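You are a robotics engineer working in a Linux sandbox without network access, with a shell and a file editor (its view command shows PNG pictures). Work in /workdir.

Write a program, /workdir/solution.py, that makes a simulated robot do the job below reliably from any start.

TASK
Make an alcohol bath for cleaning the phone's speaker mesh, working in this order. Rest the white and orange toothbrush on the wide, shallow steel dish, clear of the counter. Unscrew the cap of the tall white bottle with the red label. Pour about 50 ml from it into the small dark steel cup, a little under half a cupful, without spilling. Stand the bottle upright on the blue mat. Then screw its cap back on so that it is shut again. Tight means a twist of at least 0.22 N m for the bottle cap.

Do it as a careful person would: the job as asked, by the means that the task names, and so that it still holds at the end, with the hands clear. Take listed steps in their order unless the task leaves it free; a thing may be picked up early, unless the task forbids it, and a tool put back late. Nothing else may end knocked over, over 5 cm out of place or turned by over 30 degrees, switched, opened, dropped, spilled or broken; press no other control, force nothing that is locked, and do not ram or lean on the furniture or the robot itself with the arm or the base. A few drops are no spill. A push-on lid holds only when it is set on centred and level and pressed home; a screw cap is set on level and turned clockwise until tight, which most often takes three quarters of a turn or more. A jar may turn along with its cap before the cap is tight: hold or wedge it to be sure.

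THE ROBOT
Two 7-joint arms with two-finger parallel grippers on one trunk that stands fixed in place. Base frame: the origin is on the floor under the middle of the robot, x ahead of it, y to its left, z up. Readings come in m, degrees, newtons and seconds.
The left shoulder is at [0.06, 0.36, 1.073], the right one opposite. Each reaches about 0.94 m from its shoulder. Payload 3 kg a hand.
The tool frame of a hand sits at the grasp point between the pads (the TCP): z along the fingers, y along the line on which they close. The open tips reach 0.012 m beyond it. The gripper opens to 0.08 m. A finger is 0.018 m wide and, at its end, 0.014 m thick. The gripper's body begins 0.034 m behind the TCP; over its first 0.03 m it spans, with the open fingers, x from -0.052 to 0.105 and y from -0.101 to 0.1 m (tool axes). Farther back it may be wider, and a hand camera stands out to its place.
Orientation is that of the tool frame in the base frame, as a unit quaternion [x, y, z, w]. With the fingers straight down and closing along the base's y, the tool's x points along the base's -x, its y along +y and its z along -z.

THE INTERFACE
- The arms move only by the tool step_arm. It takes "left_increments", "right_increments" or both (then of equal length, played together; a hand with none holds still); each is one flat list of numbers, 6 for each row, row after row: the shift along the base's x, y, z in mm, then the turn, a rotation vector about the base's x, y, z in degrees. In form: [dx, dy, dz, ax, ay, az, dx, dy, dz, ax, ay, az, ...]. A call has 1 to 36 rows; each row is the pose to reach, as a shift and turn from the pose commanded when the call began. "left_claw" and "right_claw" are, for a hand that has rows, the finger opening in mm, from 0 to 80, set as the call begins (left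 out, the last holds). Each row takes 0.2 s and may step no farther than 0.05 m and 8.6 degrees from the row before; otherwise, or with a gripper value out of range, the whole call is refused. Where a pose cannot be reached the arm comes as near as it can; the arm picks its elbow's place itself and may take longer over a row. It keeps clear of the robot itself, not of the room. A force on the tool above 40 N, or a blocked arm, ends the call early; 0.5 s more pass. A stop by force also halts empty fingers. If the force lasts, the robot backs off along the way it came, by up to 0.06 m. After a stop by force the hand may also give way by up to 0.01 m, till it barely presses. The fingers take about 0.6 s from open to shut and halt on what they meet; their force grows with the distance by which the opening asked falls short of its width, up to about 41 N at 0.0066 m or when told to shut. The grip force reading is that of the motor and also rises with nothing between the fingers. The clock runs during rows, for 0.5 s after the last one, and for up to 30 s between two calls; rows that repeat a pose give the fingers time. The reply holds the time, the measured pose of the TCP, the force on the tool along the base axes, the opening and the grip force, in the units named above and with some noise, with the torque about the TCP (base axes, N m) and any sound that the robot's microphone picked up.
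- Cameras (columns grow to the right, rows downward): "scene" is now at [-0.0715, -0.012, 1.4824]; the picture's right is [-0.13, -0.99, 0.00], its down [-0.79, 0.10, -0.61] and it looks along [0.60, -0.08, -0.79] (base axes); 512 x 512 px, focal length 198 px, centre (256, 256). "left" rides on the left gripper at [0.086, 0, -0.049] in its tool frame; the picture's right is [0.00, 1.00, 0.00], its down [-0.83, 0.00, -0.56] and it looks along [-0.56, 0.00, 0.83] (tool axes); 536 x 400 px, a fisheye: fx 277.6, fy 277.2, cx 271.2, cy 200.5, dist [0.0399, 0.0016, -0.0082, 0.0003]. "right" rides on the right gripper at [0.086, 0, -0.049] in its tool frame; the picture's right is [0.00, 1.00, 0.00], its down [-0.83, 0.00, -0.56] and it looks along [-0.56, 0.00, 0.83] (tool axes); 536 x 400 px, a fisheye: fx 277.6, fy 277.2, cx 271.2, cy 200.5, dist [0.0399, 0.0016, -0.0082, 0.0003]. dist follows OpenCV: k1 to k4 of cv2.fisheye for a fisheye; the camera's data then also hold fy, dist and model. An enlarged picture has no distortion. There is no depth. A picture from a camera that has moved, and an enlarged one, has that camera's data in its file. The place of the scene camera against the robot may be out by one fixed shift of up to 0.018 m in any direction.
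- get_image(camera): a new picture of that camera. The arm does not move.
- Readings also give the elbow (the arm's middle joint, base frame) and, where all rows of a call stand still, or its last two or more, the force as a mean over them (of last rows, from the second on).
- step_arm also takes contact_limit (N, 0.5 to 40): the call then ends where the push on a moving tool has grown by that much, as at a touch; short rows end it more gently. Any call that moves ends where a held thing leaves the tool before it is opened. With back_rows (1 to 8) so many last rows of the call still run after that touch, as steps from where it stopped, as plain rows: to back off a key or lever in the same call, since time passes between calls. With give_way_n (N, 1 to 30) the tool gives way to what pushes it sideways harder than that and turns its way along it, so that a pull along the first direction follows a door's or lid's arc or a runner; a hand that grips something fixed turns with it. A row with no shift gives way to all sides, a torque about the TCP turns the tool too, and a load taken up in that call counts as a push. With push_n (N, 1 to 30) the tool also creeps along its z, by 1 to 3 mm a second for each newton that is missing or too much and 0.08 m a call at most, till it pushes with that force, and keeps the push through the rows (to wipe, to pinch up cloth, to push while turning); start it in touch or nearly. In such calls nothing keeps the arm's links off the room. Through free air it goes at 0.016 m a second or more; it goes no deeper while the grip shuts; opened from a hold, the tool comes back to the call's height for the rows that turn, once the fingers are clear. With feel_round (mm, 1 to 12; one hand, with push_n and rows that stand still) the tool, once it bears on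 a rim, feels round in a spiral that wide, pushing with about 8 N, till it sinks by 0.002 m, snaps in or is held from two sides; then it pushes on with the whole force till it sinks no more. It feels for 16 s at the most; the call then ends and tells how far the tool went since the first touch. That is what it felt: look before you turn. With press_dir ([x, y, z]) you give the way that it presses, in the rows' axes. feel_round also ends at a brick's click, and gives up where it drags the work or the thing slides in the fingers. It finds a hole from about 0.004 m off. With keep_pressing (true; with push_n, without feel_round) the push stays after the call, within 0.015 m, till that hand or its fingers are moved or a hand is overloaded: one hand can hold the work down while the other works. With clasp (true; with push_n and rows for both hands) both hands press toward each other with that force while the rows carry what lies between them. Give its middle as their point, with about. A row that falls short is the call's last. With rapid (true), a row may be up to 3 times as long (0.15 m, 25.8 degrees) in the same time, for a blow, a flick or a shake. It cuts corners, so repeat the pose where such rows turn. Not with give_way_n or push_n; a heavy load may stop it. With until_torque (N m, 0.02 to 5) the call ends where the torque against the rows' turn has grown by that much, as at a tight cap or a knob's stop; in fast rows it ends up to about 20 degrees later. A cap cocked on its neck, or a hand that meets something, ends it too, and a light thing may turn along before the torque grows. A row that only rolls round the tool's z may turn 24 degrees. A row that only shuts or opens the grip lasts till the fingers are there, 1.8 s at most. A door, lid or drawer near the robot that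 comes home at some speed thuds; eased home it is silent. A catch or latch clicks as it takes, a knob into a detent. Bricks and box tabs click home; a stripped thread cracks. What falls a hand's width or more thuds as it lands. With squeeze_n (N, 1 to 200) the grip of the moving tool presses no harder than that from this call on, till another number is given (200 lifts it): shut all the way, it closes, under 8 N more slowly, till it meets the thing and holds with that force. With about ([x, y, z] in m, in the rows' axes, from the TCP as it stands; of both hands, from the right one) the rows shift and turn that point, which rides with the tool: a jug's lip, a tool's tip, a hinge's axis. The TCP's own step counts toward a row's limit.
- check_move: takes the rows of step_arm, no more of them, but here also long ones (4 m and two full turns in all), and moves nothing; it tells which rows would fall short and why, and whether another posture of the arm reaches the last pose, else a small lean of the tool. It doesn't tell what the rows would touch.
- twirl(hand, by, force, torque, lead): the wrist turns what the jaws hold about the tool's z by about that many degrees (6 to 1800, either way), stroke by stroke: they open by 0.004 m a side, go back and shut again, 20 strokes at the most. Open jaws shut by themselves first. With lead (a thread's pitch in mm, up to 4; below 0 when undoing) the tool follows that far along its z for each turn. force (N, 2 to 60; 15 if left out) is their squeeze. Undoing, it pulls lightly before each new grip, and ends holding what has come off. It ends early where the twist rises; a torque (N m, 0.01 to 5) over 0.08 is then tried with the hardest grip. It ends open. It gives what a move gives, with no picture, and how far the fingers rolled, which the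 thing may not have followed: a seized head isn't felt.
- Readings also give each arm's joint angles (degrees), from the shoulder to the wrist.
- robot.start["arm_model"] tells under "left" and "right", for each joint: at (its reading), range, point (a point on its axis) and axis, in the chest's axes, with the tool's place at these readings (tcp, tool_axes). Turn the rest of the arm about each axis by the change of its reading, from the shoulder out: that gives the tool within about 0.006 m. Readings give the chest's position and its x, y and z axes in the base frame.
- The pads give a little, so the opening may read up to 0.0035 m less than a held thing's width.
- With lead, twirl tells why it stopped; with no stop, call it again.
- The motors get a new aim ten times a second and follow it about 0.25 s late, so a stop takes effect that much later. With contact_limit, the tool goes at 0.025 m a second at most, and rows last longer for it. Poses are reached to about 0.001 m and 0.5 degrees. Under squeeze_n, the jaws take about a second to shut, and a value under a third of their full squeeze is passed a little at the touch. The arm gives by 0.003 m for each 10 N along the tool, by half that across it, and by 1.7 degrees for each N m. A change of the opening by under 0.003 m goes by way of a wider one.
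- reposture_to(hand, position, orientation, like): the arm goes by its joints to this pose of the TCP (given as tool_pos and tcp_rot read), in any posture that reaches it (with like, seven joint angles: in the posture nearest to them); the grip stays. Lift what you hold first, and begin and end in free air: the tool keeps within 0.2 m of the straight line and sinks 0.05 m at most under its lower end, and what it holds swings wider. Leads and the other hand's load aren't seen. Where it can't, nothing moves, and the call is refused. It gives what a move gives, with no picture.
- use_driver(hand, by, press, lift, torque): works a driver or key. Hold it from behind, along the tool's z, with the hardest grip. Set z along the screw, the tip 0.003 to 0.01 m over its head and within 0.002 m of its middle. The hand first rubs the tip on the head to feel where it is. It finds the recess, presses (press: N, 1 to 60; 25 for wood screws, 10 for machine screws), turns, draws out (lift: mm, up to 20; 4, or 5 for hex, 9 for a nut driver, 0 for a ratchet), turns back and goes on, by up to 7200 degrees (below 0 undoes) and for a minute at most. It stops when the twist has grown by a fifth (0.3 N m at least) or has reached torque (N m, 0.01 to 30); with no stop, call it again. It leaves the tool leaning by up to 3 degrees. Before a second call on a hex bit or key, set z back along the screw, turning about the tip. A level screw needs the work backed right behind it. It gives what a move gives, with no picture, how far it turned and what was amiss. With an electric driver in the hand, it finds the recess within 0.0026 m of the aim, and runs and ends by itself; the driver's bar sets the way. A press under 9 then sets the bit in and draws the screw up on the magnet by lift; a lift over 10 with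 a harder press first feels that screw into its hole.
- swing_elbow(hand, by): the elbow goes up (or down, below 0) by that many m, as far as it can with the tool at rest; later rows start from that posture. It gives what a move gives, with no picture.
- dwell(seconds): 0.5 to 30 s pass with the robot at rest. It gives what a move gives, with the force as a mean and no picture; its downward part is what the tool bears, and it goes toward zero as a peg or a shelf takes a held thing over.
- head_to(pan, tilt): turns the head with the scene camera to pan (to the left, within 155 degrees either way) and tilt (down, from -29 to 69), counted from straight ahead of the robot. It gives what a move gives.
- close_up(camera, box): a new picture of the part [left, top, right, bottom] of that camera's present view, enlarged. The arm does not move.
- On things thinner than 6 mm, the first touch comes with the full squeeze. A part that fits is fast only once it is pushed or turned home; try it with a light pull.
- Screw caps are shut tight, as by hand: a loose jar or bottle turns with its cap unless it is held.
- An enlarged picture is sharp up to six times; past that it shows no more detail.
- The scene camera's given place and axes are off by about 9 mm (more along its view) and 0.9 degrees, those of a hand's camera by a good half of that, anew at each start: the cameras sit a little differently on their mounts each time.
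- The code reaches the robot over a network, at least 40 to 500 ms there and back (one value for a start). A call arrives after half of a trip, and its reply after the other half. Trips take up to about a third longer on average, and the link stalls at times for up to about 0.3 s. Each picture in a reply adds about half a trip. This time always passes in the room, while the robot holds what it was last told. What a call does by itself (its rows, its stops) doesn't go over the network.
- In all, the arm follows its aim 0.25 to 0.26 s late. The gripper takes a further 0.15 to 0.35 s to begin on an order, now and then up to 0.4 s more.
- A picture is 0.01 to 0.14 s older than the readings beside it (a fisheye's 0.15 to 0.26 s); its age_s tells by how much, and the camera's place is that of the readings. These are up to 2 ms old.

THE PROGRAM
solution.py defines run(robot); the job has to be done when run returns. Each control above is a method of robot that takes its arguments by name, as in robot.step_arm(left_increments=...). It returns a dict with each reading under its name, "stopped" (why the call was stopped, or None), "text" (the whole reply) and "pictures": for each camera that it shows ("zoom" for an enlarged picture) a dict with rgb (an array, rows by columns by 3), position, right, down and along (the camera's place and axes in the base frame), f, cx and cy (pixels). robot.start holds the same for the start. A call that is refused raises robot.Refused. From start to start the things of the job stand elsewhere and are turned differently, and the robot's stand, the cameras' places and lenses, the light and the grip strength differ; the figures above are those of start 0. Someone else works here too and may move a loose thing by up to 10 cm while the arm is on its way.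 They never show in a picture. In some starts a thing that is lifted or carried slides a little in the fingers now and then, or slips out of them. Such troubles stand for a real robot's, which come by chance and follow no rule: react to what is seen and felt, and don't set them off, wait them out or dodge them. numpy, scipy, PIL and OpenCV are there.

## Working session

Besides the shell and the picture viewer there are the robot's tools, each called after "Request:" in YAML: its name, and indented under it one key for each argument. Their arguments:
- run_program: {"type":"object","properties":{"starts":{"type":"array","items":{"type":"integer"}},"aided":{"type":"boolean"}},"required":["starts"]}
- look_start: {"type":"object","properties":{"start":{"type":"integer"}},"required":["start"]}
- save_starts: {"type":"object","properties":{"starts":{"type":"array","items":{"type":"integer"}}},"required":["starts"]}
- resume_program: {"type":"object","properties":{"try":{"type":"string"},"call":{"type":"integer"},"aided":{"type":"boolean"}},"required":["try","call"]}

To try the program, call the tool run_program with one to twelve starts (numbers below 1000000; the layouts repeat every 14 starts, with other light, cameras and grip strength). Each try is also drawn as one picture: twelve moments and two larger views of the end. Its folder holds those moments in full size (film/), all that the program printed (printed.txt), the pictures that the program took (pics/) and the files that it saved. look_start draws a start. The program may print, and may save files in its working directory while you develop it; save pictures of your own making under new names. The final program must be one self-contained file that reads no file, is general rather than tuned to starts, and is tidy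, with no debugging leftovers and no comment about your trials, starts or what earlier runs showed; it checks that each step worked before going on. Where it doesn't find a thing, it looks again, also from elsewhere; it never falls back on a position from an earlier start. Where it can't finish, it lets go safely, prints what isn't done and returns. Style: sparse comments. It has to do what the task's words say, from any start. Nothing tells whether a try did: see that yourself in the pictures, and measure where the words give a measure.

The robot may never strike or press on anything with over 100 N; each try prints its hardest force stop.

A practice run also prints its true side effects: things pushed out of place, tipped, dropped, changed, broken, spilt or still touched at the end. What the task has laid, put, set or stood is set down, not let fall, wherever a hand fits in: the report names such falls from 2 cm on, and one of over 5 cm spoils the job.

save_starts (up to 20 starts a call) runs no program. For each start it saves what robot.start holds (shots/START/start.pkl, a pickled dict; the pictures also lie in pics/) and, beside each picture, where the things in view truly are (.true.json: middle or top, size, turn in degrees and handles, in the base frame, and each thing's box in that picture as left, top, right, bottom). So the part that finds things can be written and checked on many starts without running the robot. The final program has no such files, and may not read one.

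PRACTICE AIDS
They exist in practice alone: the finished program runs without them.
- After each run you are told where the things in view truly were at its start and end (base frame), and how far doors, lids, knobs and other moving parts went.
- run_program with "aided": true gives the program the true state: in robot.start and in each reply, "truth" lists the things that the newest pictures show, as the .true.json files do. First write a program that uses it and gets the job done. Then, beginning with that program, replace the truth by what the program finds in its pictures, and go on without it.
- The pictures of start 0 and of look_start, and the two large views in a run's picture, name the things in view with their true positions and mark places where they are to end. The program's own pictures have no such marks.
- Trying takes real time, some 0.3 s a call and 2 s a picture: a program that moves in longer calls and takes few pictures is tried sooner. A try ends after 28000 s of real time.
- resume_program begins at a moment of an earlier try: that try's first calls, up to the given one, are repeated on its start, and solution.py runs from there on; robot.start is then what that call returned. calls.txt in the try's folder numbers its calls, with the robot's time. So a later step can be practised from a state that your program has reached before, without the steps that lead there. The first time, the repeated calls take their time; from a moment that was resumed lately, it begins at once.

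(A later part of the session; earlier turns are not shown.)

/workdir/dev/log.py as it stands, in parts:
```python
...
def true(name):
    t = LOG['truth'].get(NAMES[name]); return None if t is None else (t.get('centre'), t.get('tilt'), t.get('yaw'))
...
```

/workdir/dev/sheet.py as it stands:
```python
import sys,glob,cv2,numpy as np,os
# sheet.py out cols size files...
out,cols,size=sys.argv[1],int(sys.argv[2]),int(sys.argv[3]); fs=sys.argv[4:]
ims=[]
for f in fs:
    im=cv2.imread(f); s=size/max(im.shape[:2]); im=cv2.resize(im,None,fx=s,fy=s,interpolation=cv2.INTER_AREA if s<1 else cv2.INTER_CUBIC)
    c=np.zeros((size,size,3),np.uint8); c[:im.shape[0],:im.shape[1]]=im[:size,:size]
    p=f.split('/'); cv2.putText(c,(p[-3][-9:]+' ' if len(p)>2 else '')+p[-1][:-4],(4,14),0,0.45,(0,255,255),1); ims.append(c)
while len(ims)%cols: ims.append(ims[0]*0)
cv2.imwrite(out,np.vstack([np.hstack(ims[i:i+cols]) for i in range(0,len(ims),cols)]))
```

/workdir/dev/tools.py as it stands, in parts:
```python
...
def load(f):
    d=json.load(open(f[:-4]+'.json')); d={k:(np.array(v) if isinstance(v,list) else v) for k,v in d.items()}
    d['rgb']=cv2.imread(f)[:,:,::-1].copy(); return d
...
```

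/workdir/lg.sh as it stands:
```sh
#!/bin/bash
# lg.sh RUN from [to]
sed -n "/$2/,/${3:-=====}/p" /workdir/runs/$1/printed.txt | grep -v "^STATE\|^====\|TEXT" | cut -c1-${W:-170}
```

```bash
cd /workdir; ls runs; ls runs/012_start0 runs/012_start0/pics | head -120; W=200 ./lg.sh 012_start0 'STATE 3' | head -220
```

```text
002_start0
003_start0
004_start0
005_start0
006_start0
006_start3
006_start5
006_start8
007_start0
008_start0
009_start0
010_start0
011_start0
012_start0
runs/012_start0:
calls.txt
film
film.png
pics
printed.txt
solution.py

runs/012_start0/pics:
000_left.json
000_left.png
000_right.json
000_right.png
000_scene.json
000_scene.png
002_left.json
002_left.png
003_right.json
003_right.png
006_right.json
006_right.png
008_right.json
008_right.png
010_right.json
010_right.png
014_left.json
014_left.png
015_right.json
015_right.png
018_left.json
018_left.png
019_right.json
019_right.png
021_left.json
021_left.png
022_right.json
022_right.png
025_left.json
025_left.png
026_right.json
026_right.png
029_left.json
029_left.png
031_left.json
031_left.png
041_left.json
041_left.png
050_left.json
050_left.png
052_left.json
052_left.png
056_right.json
056_right.png
057_right.json
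057_right.png
059_right.json
059_right.png
062_right.json
062_right.png
064_right.json
064_right.png
066_right.json
066_right.png
070_right.json
070_right.png
072_right.json
072_right.png
075_right.json
075_right.png
077_right.json
077_right.png
081_right.json
081_right.png
083_right.json
083_right.png
086_right.json
086_right.png
088_right.json
088_right.png
103_zoom.json
103_zoom.png
107_zoom.json
107_zoom.png
114_zoom.json
114_zoom.png
118_zoom.json
118_zoom.png
121_left.json
121_left.png
122_zoom.json
122_zoom.png
129_left.json
129_left.png
130_zoom.json
130_zoom.png
131_zoom.json
131_zoom.png
133_zoom.json
133_zoom.png
151_zoom.json
151_zoom.png
154_zoom.json
154_zoom.png
157_zoom.json
157_zoom.png
160_zoom.json
160_zoom.png
162_zoom.json
162_zoom.png
164_zoom.json
164_zoom.png
165_zoom.json
165_zoom.png
167_zoom.json
167_zoom.png
169_zoom.json
169_zoom.png
172_zoom.json
172_zoom.png
174_zoom.json
>> pour ()
96 214s step_arm l [0.5498, -0.1511, 1.0814] q [18, 36, 41, 74, -23, 78, -152] F [-0.5, 0.0, 0.3] w 0.0315 
>> watch_cup ()
97 219s step_arm l [0.5368, -0.1484, 1.1593] q [16, 14, 31, 98, 11, 47, -40] F [-0.8, -0.1, 0.2] w 0.0315 
   [98] find_rings (([ 0.572  -0.3415  0.8517],0.6357),([ 0.5795 -0.2125  0.8517],0.4758),([ 0.7205 -0.271   0.8517],0.3555),([ 0.44   -0.2965  0.8517],0.3450))
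  SPOT cup True [ 0.572  -0.3415  0.7997] true ([0.573, -0.346, 0.826], 0, -151.0) ERR [-1.   4.5]
>> read_cup ()
   [99] find_ring ([ 0.5731 -0.3455  0.8517],0.9167)
<< read_cup <<run_path>.View object at 0x7feb69dde0d0>
<< watch_cup None
100 223s step_arm r [0.5485, -0.1535, 0.9371] q [10, 12, 2, 151, 146, 75, 10] F [-0.4, 1.3, -2.7] w 0.0704 
101 229s step_arm r [0.6618, -0.4545, 0.9361] q [-9, 27, -17, 127, 116, 85, 27] F [-0.6, -0.5, -2.0] w 0.0704 
102 234s step_arm r [0.6619, -0.4557, 0.938] q [-4, 28, -22, 127, 118, 86, -42] F [-0.4, 0.2, -2.5] w 0.0704 
>> watch_cup ()
103 236s step_arm l [0.5349, -0.148, 1.1616] q [16, 13, 31, 98, 12, 48, -40] F [0.2, 0.5, -0.1] w 0.0315 
   [104] find_rings (([ 0.5726 -0.343   0.8517],0.6657),([ 0.5981 -0.478   0.8517],0.3995),([ 0.7181 -0.274   0.8517],0.3279),([ 0.4826 -0.2275  0.8517],0.3129))
  SPOT cup True [ 0.5726 -0.343   0.7997] true ([0.573, -0.346, 0.826], 0, -151.0) ERR [-0.4  3. ]
>> read_cup ()
   [105] find_ring ([ 0.573  -0.3454  0.8517],0.9917)
<< read_cup <<run_path>.View object at 0x7feb7f30d650>
<< watch_cup None
>> read_cup ()
   [106] find_ring ([ 0.5729 -0.3454  0.8517],1.0000)
<< read_cup <<run_path>.View object at 0x7feb69dde0d0>
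>> find_mouth (<<run_path>.View object at 0x7feb69dde0d0>)
   [106] find_ring ([ 0.6383 -0.3693  0.9669],0.0000)
<< find_mouth False
107 240s step_arm r [0.6421, -0.4312, 0.9206] q [-3, 28, -22, 131, 119, 88, -51] F [-0.4, 0.2, -2.1] w 0.0704 
>> read_cup ()
   [108] find_ring ([ 0.5729 -0.3453  0.8517],1.0000)
<< read_cup <<run_path>.View object at 0x7feb69ddf6d0>
>> find_mouth (<<run_path>.View object at 0x7feb69ddf6d0>)
   [108] find_ring ([ 0.5747 -0.3457  0.9476],1.0000)
<< find_mouth True
MOUTH [0.1121 0.     0.0036] ([0.633, -0.416, 0.925], 76, -4.0)
109 243s step_arm r [0.6425, -0.4347, 0.9226] q [-3, 28, -22, 131, 119, 88, -56] F [-0.1, 0.2, -2.2] w 0.0704 
110 dwell 30 [0.0, -0.02, -2.4] [-0.04, -0.01, -0.05]
111 dwell 30 [-0.05, 0.02, -2.43] [0.04, -0.01, -0.03]
112 dwell 30 [0.0, 0.03, -2.38] [-0.01, 0.01, -0.03]
113 dwell 30 [-0.02, -0.01, -2.41] [0.02, 0.03, -0.09]
114 dwell 30 [-0.02, -0.08, -2.4] [0.0, -0.04, -0.05]
115 dwell 30 [-0.01, -0.03, -2.39] [-0.02, -0.05, -0.06]
116 dwell 30 [-0.03, -0.01, -2.43] [0.03, 0.01, -0.07]
117 dwell 30 [-0.02, 0.01, -2.41] [-0.02, -0.01, -0.04]
WEIGHT 2.4062
>> read_cup ()
   [118] find_ring ([ 0.573  -0.3453  0.8517],0.9917)
<< read_cup <<run_path>.View object at 0x7feb695904d0>
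>> roll (3)
119 491s step_arm r [0.6425, -0.4348, 0.9221] q [-2, 28, -22, 131, 119, 88, -60] F [0.2, 1.0, -1.6] w 0.0704 
<< roll None
120 dwell 2 [0.01, 0.03, -2.36] [0.04, -0.05, -0.07]
>> read_cup ()
   [121] find_ring ([ 0.5729 -0.3453  0.8517],1.0000)
<< read_cup <<run_path>.View object at 0x7feb695905d0>
   [121] cup_volume 0.0000
VOL 85 494.1 0.0
>> roll (1)
122 496s step_arm r [0.6415, -0.4348, 0.9223] q [-2, 28, -22, 131, 119, 88, -61] F [-0.3, 0.4, -2.2] w 0.0704 
<< roll None
123 dwell 2 [-0.06, -0.01, -2.35] [-0.07, -0.03, -0.17]
>> read_cup ()
   [124] find_ring ([ 0.5729 -0.3453  0.8517],1.0000)
<< read_cup <<run_path>.View object at 0x7feb69590450>
   [124] cup_volume 0.0000
VOL 86 498.4 0.0
>> roll (1)
125 500s step_arm r [0.6418, -0.4342, 0.9221] q [-2, 28, -22, 131, 119, 88, -62] F [0.2, -0.3, -2.3] w 0.0704 
<< roll None
126 dwell 1 [0.05, 0.05, -2.28] [-0.08, -0.06, -0.08]
>> read_cup ()
   [127] find_ring ([ 0.5729 -0.3453  0.8517],0.9917)
<< read_cup <<run_path>.View object at 0x7feb695906d0>
   [127] cup_volume 0.0000
VOL 87 501.8 0.0
128 dwell 3 [0.06, 0.02, -2.33] [0.16, -0.04, -0.11]
>> read_cup ()
   [129] find_ring ([ 0.5729 -0.3453  0.8517],0.9917)
<< read_cup <<run_path>.View object at 0x7feb695902d0>
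   [129] cup_volume 0.0000
VOL 87 506.0 0.0
>> roll (1)
130 508s step_arm r [0.6417, -0.4342, 0.9225] q [-2, 27, -22, 131, 119, 88, -63] F [-0.1, -0.3, -2.6] w 0.0704 
<< roll None
>> read_cup ()
   [131] find_ring ([ 0.5729 -0.3453  0.8517],0.9917)
<< read_cup <<run_path>.View object at 0x7feb69590750>
   [131] cup_volume 0.0000
VOL 88 507.6 0.0
>> read_cup ()
   [132] find_ring ([ 0.5729 -0.3453  0.8517],0.9833)
<< read_cup <<run_path>.View object at 0x7feb69dde0d0>
   [132] cup_volume 0.0000
VOL 88 507.6 0.0
133 dwell 1 [-0.1, 0.02, -2.35] [-0.06, 0.03, -0.12]
>> read_cup ()
   [134] find_ring ([ 0.5729 -0.3454  0.8517],1.0000)
<< read_cup <<run_path>.View object at 0x7feb697974d0>
   [134] cup_volume 11.5042
VOL 88 510.4 11.5
135 dwell 2 [-0.11, -0.08, -2.21] [0.01, -0.05, 0.0]
>> read_cup ()
   [136] find_ring ([ 0.5729 -0.3453  0.8517],1.0000)
<< read_cup <<run_path>.View object at 0x7feb69797c50>
   [136] cup_volume 17.3600
VOL 88 513.7 17.4
137 dwell 4 [-0.08, 0.05, -2.27] [0.06, -0.05, -0.05]
>> read_cup ()
   [138] find_ring ([ 0.5729 -0.3453  0.8517],1.0000)
<< read_cup <<run_path>.View object at 0x7feb69797b50>
   [138] cup_volume 34.7367
VOL 88 519.0 34.7
139 dwell 8 [0.01, -0.04, -2.23] [0.05, -0.02, 0.03]
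>> read_cup ()
   [140] find_ring ([ 0.5729 -0.3454  0.8517],1.0000)
<< read_cup <<run_path>.View object at 0x7feb695900d0>
   [140] cup_volume 30.4884
VOL 88 528.3 30.5
>> roll (1)
141 530s step_arm r [0.6418, -0.4343, 0.9221] q [-2, 28, -22, 131, 119, 88, -64] F [-1.2, -0.1, -2.6] w 0.0704 
<< roll None
>> read_cup ()
   [142] find_ring ([ 0.5729 -0.3453  0.8517],1.0000)
<< read_cup <<run_path>.View object at 0x7feb6b9f4750>
   [142] cup_volume 31.0932
VOL 89 529.8 31.1
>> read_cup ()
   [143] find_ring ([ 0.5729 -0.3453  0.8517],1.0000)
<< read_cup <<run_path>.View object at 0x7feb7f30d650>
   [143] cup_volume 31.0932
VOL 89 529.8 31.1
144 dwell 1 [0.09, -0.02, -2.13] [0.01, 0.12, 0.0]
>> read_cup ()
   [145] find_ring ([ 0.5729 -0.3453  0.8517],0.9917)
<< read_cup <<run_path>.View object at 0x7feb7f30d1d0>
   [145] cup_volume 34.1277
VOL 89 532.6 34.1
146 dwell 2 [0.11, 0.01, -2.16] [0.05, -0.04, -0.01]
>> read_cup ()
   [147] find_ring ([ 0.5729 -0.3453  0.8517],1.0000)
<< read_cup <<run_path>.View object at 0x7feb7f30d1d0>
   [147] cup_volume 37.1799
VOL 89 535.9 37.2
148 dwell 4 [-0.05, -0.09, -2.1] [-0.17, -0.06, -0.05]
>> read_cup ()
   [149] find_ring ([ 0.5729 -0.3453  0.8517],1.0000)
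<< read_cup <<run_path>.View object at 0x7feb695903d0>
   [149] cup_volume 40.8658
VOL 89 541.2 40.9
150 dwell 8 [0.0, 0.03, -2.06] [0.01, 0.04, -0.15]
>> read_cup ()
   [151] find_ring ([ 0.5729 -0.3453  0.8517],1.0000)
<< read_cup <<run_path>.View object at 0x7feb697974d0>
   [151] cup_volume 42.1001
VOL 89 550.5 42.1
>> roll (0.5000)
152 552s step_arm r [0.6418, -0.4344, 0.9218] q [-2, 28, -23, 131, 119, 88, -64] F [-0.6, -0.2, -2.3] w 0.0704 
<< roll None
>> read_cup ()
   [153] find_ring ([ 0.5729 -0.3453  0.8517],0.9917)
<< read_cup <<run_path>.View object at 0x7feb69590750>
   [153] cup_volume 43.3372
VOL 89.5 552.1 43.3
154 dwell 1 [-0.1, 0.16, -2.33] [0.0, 0.04, 0.02]
>> read_cup ()
   [155] find_ring ([ 0.5729 -0.3454  0.8517],1.0000)
<< read_cup <<run_path>.View object at 0x7feb69797950>
   [155] cup_volume 49.5655
VOL 89.5 554.4 49.6
156 dwell 2 [-0.11, -0.24, -2.11] [-0.01, -0.04, 0.03]
>> read_cup ()
   [157] find_ring ([ 0.5729 -0.3454  0.8517],1.0000)
<< read_cup <<run_path>.View object at 0x7feb695901d0>
   [157] cup_volume 55.2318
VOL 89.5 557.7 55.2
158 dwell 4 [-0.02, 0.07, -2.0] [-0.09, -0.08, -0.1]
>> read_cup ()
   [159] find_ring ([ 0.5729 -0.3453  0.8517],1.0000)
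<< read_cup <<run_path>.View object at 0x7feb69797b50>
   [159] cup_volume 59.0416
VOL 89.5 563.0 59.0
160 dwell 8 [0.05, -0.02, -1.96] [-0.02, -0.08, -0.11]
>> read_cup ()
   [161] find_ring ([ 0.5729 -0.3453  0.8517],1.0000)
<< read_cup <<run_path>.View object at 0x7feb69590650>
   [161] cup_volume 59.0416
VOL 89.5 572.3 59.0
>> roll (-6)
162 574s step_arm r [0.6421, -0.4343, 0.923] q [-3, 27, -22, 131, 119, 88, -59] F [-0.3, 1.1, -2.5] w 0.0704 
<< roll None
163 dwell 3 [0.03, -0.12, -1.97] [-0.03, -0.06, -0.07]
>> read_cup ()
   [164] find_ring ([ 0.5729 -0.3454  0.8517],1.0000)
<< read_cup <<run_path>.View object at 0x7feb695904d0>
   [164] cup_volume 59.0416
VOL 59.04157013420545
165 dwell 30 [-0.03, -0.03, -2.0] [-0.01, 0.04, -0.04]
166 dwell 30 [0.06, 0.01, -2.01] [-0.05, -0.03, -0.08]
167 dwell 30 [0.0, -0.02, -2.02] [-0.05, 0.0, -0.01]
168 dwell 30 [-0.06, 0.01, -1.97] [0.02, 0.03, -0.03]
169 dwell 30 [0.01, 0.02, -1.95] [-0.01, -0.01, -0.03]
170 dwell 30 [0.04, 0.01, -2.0] [-0.02, 0.0, -0.07]
171 dwell 30 [0.03, 0.0, -1.97] [-0.03, 0.02, -0.07]
172 dwell 30 [0.01, 0.04, -2.01] [0.0, 0.01, -0.06]
WEIGHT 1.9912
173 831s step_arm r [0.6609, -0.4569, 0.936] q [-9, 27, -17, 127, 116, 85, 27] F [0.1, -0.4, -1.3] w 0.0704 
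<< pour None
>> stand_bottle ()
>> mat_spot ()
>> park ()
174 835s step_arm l [0.5453, 0.222, 1.1247] q [2, -3, 16, 113, -6, 81, -31] F [-0.1, -0.2, 0.6] w 0.0315 
<< park None
  SPOT mat True [0.629  0.137  0.7997] true ([0.628, 0.137, 0.802], 0, -90.0) ERR [ 1. -0.]
<< mat_spot [0.6275 0.1355 0.8017]
176 840s step_arm r [0.6359, -0.2366, 0.9361] q [4, 19, -3, 139, 139, 73, 15] F [-0.1, -0.8, -0.4] w 0.0704 
>> carry ([0.6275 0.1355 0.8017],45,0.0300)
177 846s step_arm r [0.6265, 0.1329, 0.9079] q [-1, 52, 44, 106, 164, 51, -24] F [0.3, 0.3, -1.7] w 0.0704 
178 854s step_arm r [0.6238, 0.1336, 0.877] q [0, 55, 42, 105, 162, 54, -24] F [0.3, -0.9, 0.1] w 0.0704 stopped in row 34 (right hand): the force on the tool changed by as much as was asked; the comm
<< carry None
>> regrip ()
```

```bash
cd /workdir && python3 -c "
import json
for t in json.load(open('shots/0/pics/000_scene.true.json'))['things']: print(t)
"; ls runs/012_start0/pics | tail -60 | tr '\n' ' '; python3 dev/sheet.py v/a.png 3 520 runs/012_start0/pics/{133,164,167,172,174}_zoom.png runs/012_start0/pics/129_left.png
```

```text
{'name': 'toothbrush', 'centre': [0.556, 0.033, 0.809], 'size': [0.184, 0.018, 0.012], 'yaw': -113.0, 'tilt': 4, 'foot_top_z': [0.801, 0.818], 'box': [212, 232, 249, 243]}
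{'name': 'steel parts dish', 'centre': [0.85, 0.11, 0.821], 'size': [0.15, 0.146, 0.042], 'yaw': -90.0, 'tilt': 0, 'foot_top_z': [0.8, 0.842], 'box': [200, 187, 228, 207]}
{'name': 'alcohol bottle', 'centre': [0.545, -0.196, 0.893], 'size': [0.073, 0.072, 0.186], 'yaw': -27.0, 'tilt': 0, 'foot_top_z': [0.8, 0.986], 'box': [271, 208, 291, 242]}
{'name': 'steel rinse cup', 'centre': [0.573, -0.346, 0.826], 'size': [0.064, 0.062, 0.052], 'yaw': -151.0, 'tilt': 0, 'foot_top_z': [0.8, 0.852], 'box': [302, 218, 317, 234]}
{'name': 'silicone repair mat', 'centre': [0.628, 0.137, 0.802], 'size': [0.314, 0.225, 0.004], 'yaw': -90.0, 'tilt': 0, 'foot_top_z': [0.8, 0.804], 'box': [174, 212, 242, 251]}
{'name': 'bottle cap', 'centre': [0.545, -0.196, 0.98], 'size': [0.033, 0.033, 0.019], 'yaw': -27.0, 'tilt': 0, 'foot_top_z': [0.97, 0.989], 'box': [279, 202, 288, 211]}
{'name': 'sim tray', 'centre': [0.721, 0.136, 0.803], 'size': [0.037, 0.018, 0.002], 'yaw': -100.0, 'tilt': 0, 'foot_top_z': [0.802, 0.804]}
{'name': 'pink swivel cap', 'centre': [0.755, 0.123, 0.808], 'moves': 'turns', 'axis': [-0.13, -0.99, -0.03], 'pivot': [0.755, 0.127, 0.808], 'now': -0.0, 'shut_open': [0.0, 360.0]}
{'name': 'phone back cover', 'centre': [0.73, 0.223, 0.808], 'size': [0.076, 0.156, 0.007], 'yaw': 94.0, 'tilt': 180, 'foot_top_z': [0.804, 0.811], 'box': [184, 206, 200, 228]}
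{'name': 'pry pick', 'centre': [0.621, 0.243, 0.802], 'size': [0.02, 0.027, 0.001], 'yaw': -80.0, 'tilt': 0, 'foot_top_z': [0.802, 0.803]}
{'name': 'pink screwdriver', 'centre': [0.748, 0.068, 0.806], 'size': [0.012, 0.012, 0.102], 'yaw': 83.0, 'tilt': 91, 'foot_top_z': [0.799, 0.813], 'box': [213, 211, 232, 213]}
{'name': 'tape roll', 'centre': [0.808, 0.004, 0.816], 'size': [0.033, 0.033, 0.014], 'yaw': -31.0, 'tilt': 90, 'foot_top_z': [0.797, 0.835]}
{'name': 'black wrapper', 'centre': [0.687, -0.199, 0.8], 'corners': [[0.726, -0.218, 0.8], [0.715, -0.165, 0.801], [0.648, -0.18, 0.8], [0.659, -0.234, 0.8]], 'top_z': 0.801, 'box': [267, 213, 274, 222]}
{'name': 'glue tube', 'centre': [0.758, -0.049, 0.809], 'size': [0.045, 0.026, 0.093], 'yaw': -165.0, 'tilt': 80, 'foot_top_z': [0.788, 0.829], 'box': [237, 206, 254, 212]}
{'name': 'microfibre cloth', 'centre': [0.687, -0.125, 0.805], 'corners': [[0.746, -0.14, 0.806], [0.723, -0.074, 0.803], [0.625, -0.118, 0.803], [0.641, -0.163, 0.804]], 'top_z': 0.811, 'box': [250, 210, 269, 226]}
{'name': 'used display pouch', 'centre': [0.668, 0.387, 0.806], 'size': [0.088, 0.174, 0.005], 'yaw': 169.0, 'tilt': 4, 'foot_top_z': [0.8, 0.813], 'box': [136, 221, 177, 235]}
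131_zoom.json 131_zoom.png 133_zoom.json 133_zoom.png 151_zoom.json 151_zoom.png 154_zoom.json 154_zoom.png 157_zoom.json 157_zoom.png 160_zoom.json 160_zoom.png 162_zoom.json 162_zoom.png 164_zoom.json 164_zoom.png 165_zoom.json 165_zoom.png 167_zoom.json 167_zoom.png 169_zoom.json 169_zoom.png 172_zoom.json 172_zoom.png 174_zoom.json 174_zoom.png 176_zoom.json 176_zoom.png 177_zoom.json 177_zoom.png 179_zoom.json 179_zoom.png 181_zoom.json 181_zoom.png 183_zoom.json 183_zoom.png 186_zoom.json 186_zoom.png 188_zoom.json 188_zoom.png 190_zoom.json 190_zoom.png 192_zoom.json 192_zoom.png 194_zoom.json 194_zoom.png 196_zoom.json 196_zoom.png 199_zoom.json 199_zoom.png 214_left.json 214_left.png 224_zoom.json 224_zoom.png 227_zoom.json 227_zoom.png 236_zoom.json 236_zoom.png 239_zoom.json 239_zoom.png 
```

View /workdir/v/a.png

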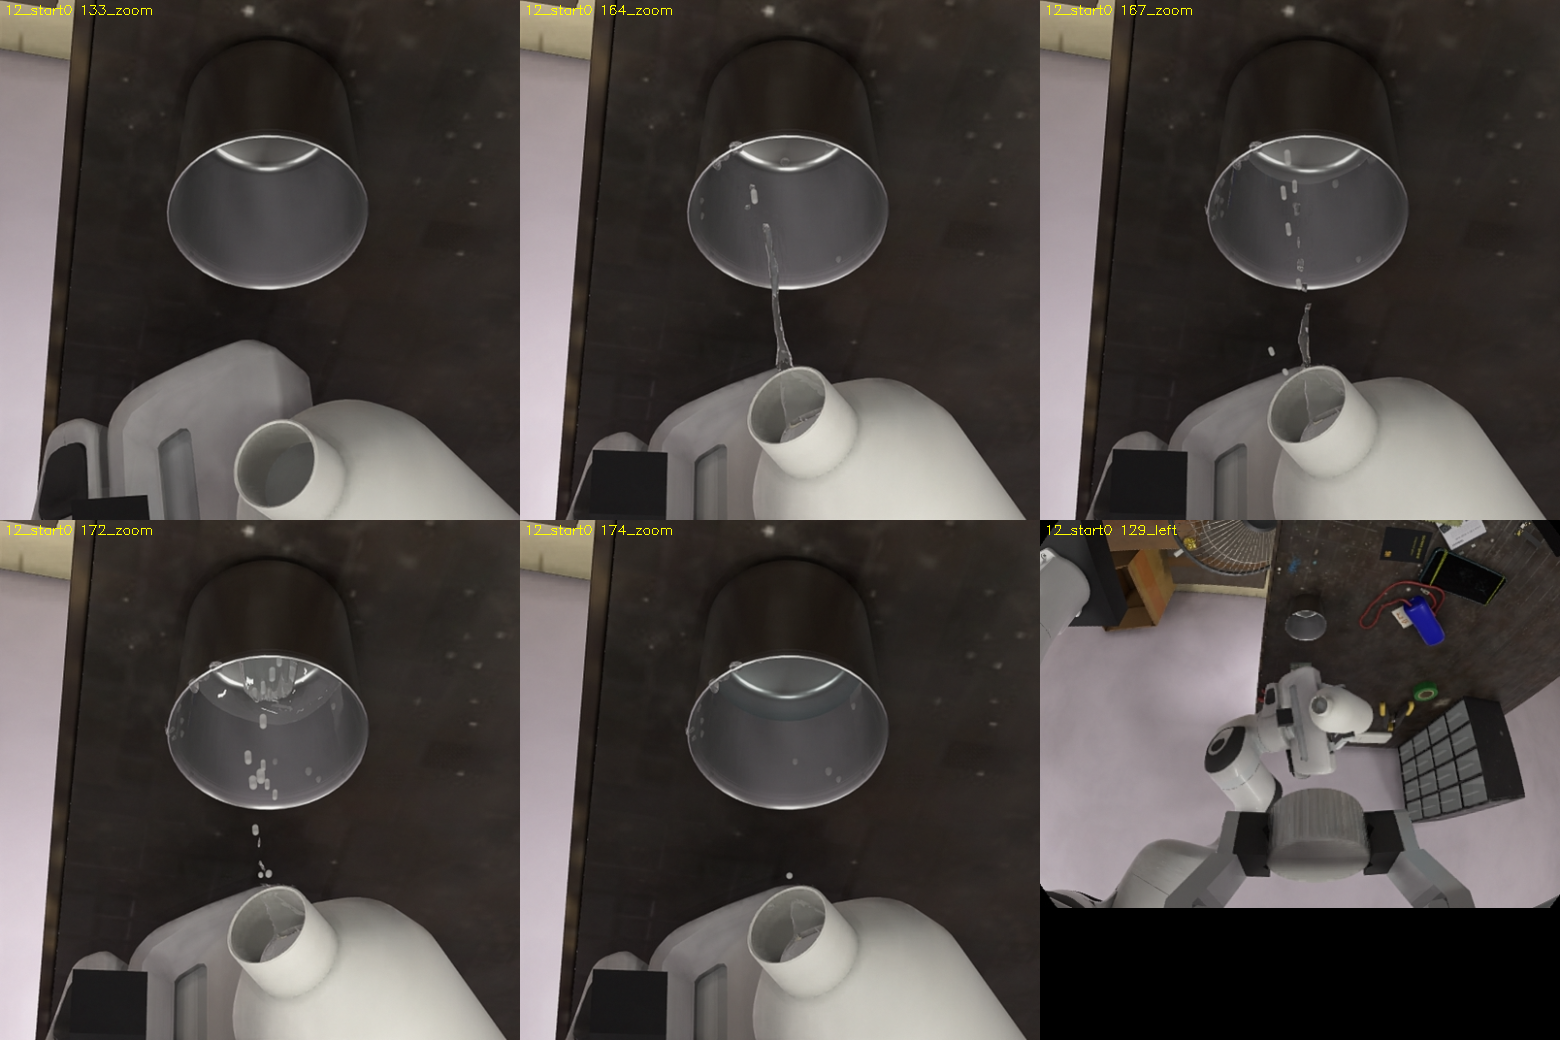

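```bash
cd /workdir && W=190 ./lg.sh 012_start0 'STATE 2' 'STATE 3' | grep -v "^<<\|find_rings\|fit_bottle\|find_bottle" | head -70; grep -A3 TEXT runs/012_start0/printed.txt | grep TEXT | cut -c1-450; W=190 ./lg.sh 012_start0 'STATE 5' | grep -v "^<<" | head -40
```

```text
>> open_bottle ()
>> take_bottle ()
  SPOT cup True [ 0.574  -0.3455  0.7997] true ([0.573, -0.346, 0.826], 0, -151.0) ERR [1.  0.5]
  SPOT bottle True [ 0.5453 -0.1983  0.7997] true ([0.545, -0.196, 0.893], 0, -27.0) ERR [ 0.3 -2.3]
46 91s reposture_to r [0.4662, -0.2928, 1.0697] q [0, -33, -5, 164, 96, 49, 52] F [0.9, 0.4, 0.3] w 0.0799 
48 dwell 1 [-0.11, 0.14, -0.12] [0.22, -0.02, -0.08]
50 dwell 1 [-0.24, -0.07, 0.01] [-0.04, 0.01, 0.02]
52 dwell 1 [-0.04, 0.06, 0.18] [0.17, -0.01, -0.11]
54 dwell 1 [0.08, 0.24, 0.11] [0.01, -0.19, 0.24]
  SPOT bottle True [ 0.5447 -0.1969  0.7997] true ([0.545, -0.196, 0.893], 0, -27.0) ERR [-0.3 -0.9]
55 103s step_arm r [0.4649, -0.2912, 0.9183] q [-2, 9, -15, 162, 114, 88, 9] F [1.1, 0.3, -0.6] w 0.0799 
57 dwell 1 [0.24, -0.08, 0.0] [-0.04, -0.18, 0.14]
59 dwell 1 [0.06, 0.09, 0.0] [0.08, -0.1, 0.1]
61 dwell 1 [-0.11, 0.08, -0.13] [0.21, 0.13, 0.21]
63 dwell 1 [-0.03, 0.04, 0.01] [0.01, -0.04, 0.28]
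  SPOT bottle True [ 0.545  -0.1973  0.7997] true ([0.545, -0.196, 0.893], 0, -27.0) ERR [-0.  -1.3]
64 115s step_arm r [0.5014, -0.2488, 0.9166] q [3, 12, -10, 157, 123, 86, 10] F [0.0, -0.1, 0.1] w 0.0799 
66 dwell 1 [0.12, -0.11, -0.14] [-0.05, -0.15, -0.05]
68 dwell 1 [0.05, 0.33, -0.01] [0.08, 0.06, 0.05]
70 dwell 1 [0.28, -0.11, 0.13] [-0.14, -0.02, 0.2]
72 dwell 1 [0.24, 0.09, -0.08] [0.0, -0.21, -0.09]
  SPOT bottle True [ 0.5458 -0.1962  0.7997] true ([0.545, -0.196, 0.893], 0, -27.0) ERR [ 0.8 -0.2]
73 126s step_arm r [0.5087, -0.2409, 0.9182] q [3, 12, -9, 156, 125, 85, 11] F [-0.3, 0.2, 0.0] w 0.0799 
74 130s step_arm r [0.5443, -0.1984, 0.9184] q [7, 16, -4, 150, 132, 82, 11] F [1.2, 0.2, 0.4] w 0.0799 
>> close_on_bottle ()
75 132s step_arm r [0.5442, -0.1984, 0.9184] q [7, 16, -4, 150, 132, 82, 11] F [-0.4, -0.1, -1.4] w 0.0713 
>> work_spot ()
>> carry ([ 0.55   -0.15    0.7997],45,0.0200)
76 135s step_arm r [0.5472, -0.1519, 0.9366] q [11, 12, 1, 151, 146, 75, 9] F [-0.1, -0.2, -3.0] w 0.0714 
77 140s step_arm r [0.5484, -0.1526, 0.9186] q [11, 15, 1, 150, 146, 78, 8] F [-0.7, 0.4, 0.0] w 0.0714 stopped in row 22 (right hand): the force on the tool changed by as much as was asked;
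>> regrip ()
78 142s step_arm r [0.5484, -0.1526, 0.9186] q [11, 15, 1, 150, 146, 78, 8] F [0.4, -0.3, 0.7] w 0.0801 
79 144s step_arm r [0.5489, -0.1528, 0.8745] q [10, 24, 1, 148, 146, 82, 5] F [0.2, -0.2, 0.5] w 0.0801 
>> close_on_bottle ()
80 146s step_arm r [0.5489, -0.1528, 0.8745] q [10, 24, 1, 148, 146, 83, 5] F [-0.7, 0.3, 0.3] w 0.0704 
81 151s step_arm l [0.5516, -0.1507, 1.08] q [21, 34, 36, 74, -20, 77, -114] F [-0.2, 1.1, 0.1] w 0.0502 
>> find_top (0.1890,0.0164,fall)
82 154s step_arm l [0.5498, -0.1509, 1.0432] q [16, 37, 42, 79, -25, 73, -151] F [-0.3, 0.3, 0.0] w 0.0502 
   [83] find_ring ([ 0.5503 -0.1504  0.9889],1.0000)
84 160s step_arm l [0.5511, -0.1497, 1.0434] q [33, 31, 17, 79, -9, 71, -2] F [0.2, -0.9, -0.4] w 0.0502 
85 162s step_arm l [0.5512, -0.151, 1.0441] q [36, 31, 14, 79, -7, 71, 20] F [0.1, -0.5, 0.2] w 0.0502 
   [86] find_ring ([ 0.551  -0.1506  0.9894],0.9667)
87 164s step_arm l [0.55, -0.1506, 1.0091] q [36, 32, 13, 82, -8, 66, 20] F [0.1, 0.0, -0.9] w 0.0502 
88 168s step_arm l [0.5509, -0.1498, 0.9843] q [36, 34, 13, 84, -8, 63, 20] F [0.4, -0.5, -0.1] w 0.0502 
89 196s twirl l [0.5508, -0.1508, 0.9931] q [47, 32, -1, 84, 1, 64, 106] F [-0.2, -0.5, 0.1] w 0.0315 it has come off its thread and is still held
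90 200s step_arm l [0.5509, -0.1504, 1.0433] q [47, 30, -1, 80, 1, 70, 106] F [0.6, 0.1, -0.2] w 0.0315 
>> find_top (0.1860,0.0123,rise)
91 204s step_arm l [0.5507, -0.1497, 1.0399] q [37, 31, 12, 80, -7, 70, 20] F [-0.3, -0.8, 0.7] w 0.0315 
   [92] find_ring ([ 0.5521 -0.1509  0.986 ],0.9917)
93 210s step_arm l [0.5511, -0.1505, 1.0404] q [20, 36, 36, 79, -22, 72, -130] F [0.1, 0.0, 0.0] w 0.0315 
94 212s step_arm l [0.5504, -0.1507, 1.0413] q [17, 37, 40, 79, -24, 73, -152] F [0.5, -0.6, -0.4] w 0.0315 
   [95] find_ring ([ 0.55   -0.1502  0.9856],1.0000)
   TEXT  0.8, 0.1] | right_moment: [0.01, -0.03, -0.03] | right_gripper_width: 0.0704 | right_finger_force: 40.9 | right_joint angles: [10.4, 23.8, 0.8, 147.5, 146.2, 82.7, 5.1] | right_elbow: [0.2587, -0.3232, 1.3274] | chest position: [-0.0001, -0.0, 1.073] | chest axes: [[1.0, 0.0, 0.0], [0.0, 1.0, 0.0], [0.0, 0.0, 1.0]] | head pan, tilt: [-7.4, 52.5] | fingers rolled: -271.0 | strokes: 4 | stopped: it has come off its thread and is still held
   TEXT .07] | right_moment: [-0.03, 0.0, 0.01] | right_gripper_width: 0.0705 | right_finger_force: 40.7 | right_joint angles: [0.2, 54.7, 42.5, 104.9, 162.5, 52.5, -23.8] | right_elbow: [0.3525, -0.3064, 1.2074] | chest position: [-0.0001, -0.0, 1.073] | chest axes: [[1.0, 0.0, 0.0], [0.0, 1.0, 0.0], [0.0, 0.0, 1.0]] | head pan, tilt: [-7.4, 52.5] | fingers rolled: 720.0 | strokes: 7 | stopped: the twist at the wrist rose to the torque asked for
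>> shut_bottle ()
182 861s step_arm l [0.6257, 0.1364, 1.0817] q [7, 18, 19, 93, -11, 82, -22] F [-0.1, 0.5, 0.2] w 0.0315 
>> find_top (0.1860,0.0123,rise)
183 864s step_arm l [0.6261, 0.1362, 1.043] q [6, 12, 17, 108, -4, 61, -6] F [-0.3, -0.4, -0.8] w 0.0315 
   [184] find_ring ([0.6271 0.1355 0.9877],1.0000)
185 870s step_arm l [0.626, 0.1359, 1.0426] q [-7, 14, 31, 107, -8, 61, -161] F [-0.1, -0.7, -0.1] w 0.0315 
186 872s step_arm l [0.6259, 0.1353, 1.0422] q [-9, 14, 33, 107, -9, 61, -182] F [-0.7, 0.2, 0.4] w 0.0315 
   [187] find_ring ([0.6251 0.1364 0.9875],1.0000)
188 877s step_arm l [0.6261, 0.1368, 1.0115] q [-1, 15, 24, 110, -7, 57, -94] F [0.1, 0.2, -0.4] w 0.0315 
189 878s step_arm l [0.6258, 0.1359, 1.0115] q [0, 15, 24, 110, -7, 57, -94] F [0.1, -0.1, 0.5] w 0.0315 
190 882s step_arm l [0.6269, 0.1347, 1.0025] q [0, 16, 24, 110, -8, 56, -93] F [0.5, -0.9, 0.7] w 0.0315 stopped in row 13 (left hand): the force on the tool changed by as much as was asked;
191 945s twirl l [0.6262, 0.1355, 0.9996] q [6, 16, 16, 110, -4, 57, -48] F [0.2, -0.1, -0.3] w 0.0491 the twist at the wrist rose to the torque asked for
192 947s step_arm l [0.6262, 0.1355, 0.9996] q [6, 16, 16, 110, -4, 57, -48] F [0.0, 0.0, -0.4] w 0.055 
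193 950s step_arm l [0.6269, 0.1344, 1.0596] q [6, 12, 17, 105, -3, 64, -49] F [-0.5, 0.5, 0.1] w 0.055 
>> find_top (0.1890,0.0164,fall)
194 952s step_arm l [0.6256, 0.1373, 1.0455] q [9, 12, 13, 108, -3, 61, -6] F [-0.4, 0.0, 0.3] w 0.055 
   [195] find_ring ([0.6262 0.1361 0.9917],0.9583)
196 959s step_arm l [0.6257, 0.1354, 1.0456] q [-3, 13, 27, 107, -6, 62, -163] F [0.9, 0.0, -0.4] w 0.055 
197 961s step_arm l [0.6261, 0.1359, 1.0455] q [-5, 13, 29, 107, -7, 61, -183] F [0.3, -0.7, -0.5] w 0.055 
   [198] find_ring ([0.6258 0.1363 0.991 ],1.0000)
>> back_out (0.0700)
199 963s step_arm r [0.6242, 0.1338, 0.8772] q [0, 55, 42, 105, 163, 52, -24] F [0.2, 0.2, 0.5] w 0.08 
200 965s step_arm r [0.5748, 0.085, 0.9716] q [-35, 76, 76, 121, 164, 42, -62] F [-0.6, 0.6, -0.2] w 0.08 
Traceback (most recent call last):
  File "solution.py", line 1157, in run
    getattr(job, STAGES[i])()
    ~~~~~~~~~~~~~~~~~~~~~~~^^
  File "solution.py", line 1117, in g
    print(f'>> {name}', short(a)); r = f(self, *a, **k); print(f'<< {name}', short(r)); return r
                                       ~^^^^^^^^^^^^^^^
  File "solution.py", line 1072, in shut_bottle
    self.back_out(0.07)
    ~~~~~~~~~~~~~^^^^^^
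  File "solution.py", line 1117, in g
    print(f'>> {name}', short(a)); r = f(self, *a, **k); print(f'<< {name}', short(r)); return r
                                       ~^^^^^^^^^^^^^^^
  File "solution.py", line 897, in back_out
    self.go('right', (p, r), (at_height(p, self.level + 0.27), r), step=0.025)
    ~~~~~~~^^^^^^^^^^^^^^^^^^^^^^^^^^^^^^^^^^^^^^^^^^^^^^^^^^^^^^^^^^^^^^^^^^^
  File "solution.py", line 589, in go
```

```bash
cd /workdir && grep -n "self.camera(hand).data" runs/012_start0/solution.py; sed -n 44,58p runs/012_start0/calls.txt | cut -c1-200; for f in 056 057 059 062; do python3 -c "
import json; d=json.load(open('runs/012_start0/pics/${f}_right.json')); print({k:d[k] for k in ('position','along','age_s') if k in d})"; done; python3 -c "
import pickle,numpy as np
from scipy.spatial.transform import Rotation as R
for s in range(6):
  st=pickle.load(open(f'shots/{s}/start.pkl','rb'))
  for h in ('left','right'):
    print(s,h,((np.array(st['pictures'][h]['position'])-st[h+'_tool_pos'])@R.from_quat(st[h+'_tcp_rot']).as_matrix()).round(4))
"
```

```text
623:            if np.linalg.norm(picture['position'] - self.camera(hand).data['position']) < 0.0012:
44 87.4 s get_image
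45 87.9 s get_image
46 91.3 s reposture_to
47 91.6 s get_image
48 93.6 s dwell
49 93.9 s get_image
50 95.8 s dwell
51 96.1 s get_image
52 98.1 s dwell
53 98.4 s get_image
54 100.4 s dwell
55 103.4 s step_arm
56 103.7 s get_image
57 105.7 s dwell
58 106.0 s get_image
{'position': [0.4964, -0.3303, 1.2179], 'along': [0.2431, 0.0024, -0.97], 'age_s': 0.159}
{'position': [0.4964, -0.3303, 1.2179], 'along': [0.2432, 0.0025, -0.97], 'age_s': 0.16}
{'position': [0.457, -0.3045, 1.1681], 'along': [0.3734, 0.449, -0.8118], 'age_s': 0.172}
{'position': [0.457, -0.3043, 1.1681], 'along': [0.3732, 0.449, -0.8119], 'age_s': 0.176}
0 left [ 0.0859  0.0002 -0.049 ]
0 right [ 0.0847  0.0007 -0.0498]
1 left [ 0.0862  0.     -0.0487]
1 right [ 0.0875  0.0009 -0.0497]
2 left [ 0.0861  0.     -0.0492]
2 right [ 0.0868  0.001  -0.0495]
3 left [ 0.0862  0.     -0.0489]
3 right [ 0.0871  0.0004 -0.0497]
4 left [ 0.0861 -0.0002 -0.0487]
4 right [ 0.0874 -0.0005 -0.0499]
5 left [ 0.0897  0.0002 -0.0456]
5 right [ 0.0845 -0.0003 -0.0499]
```

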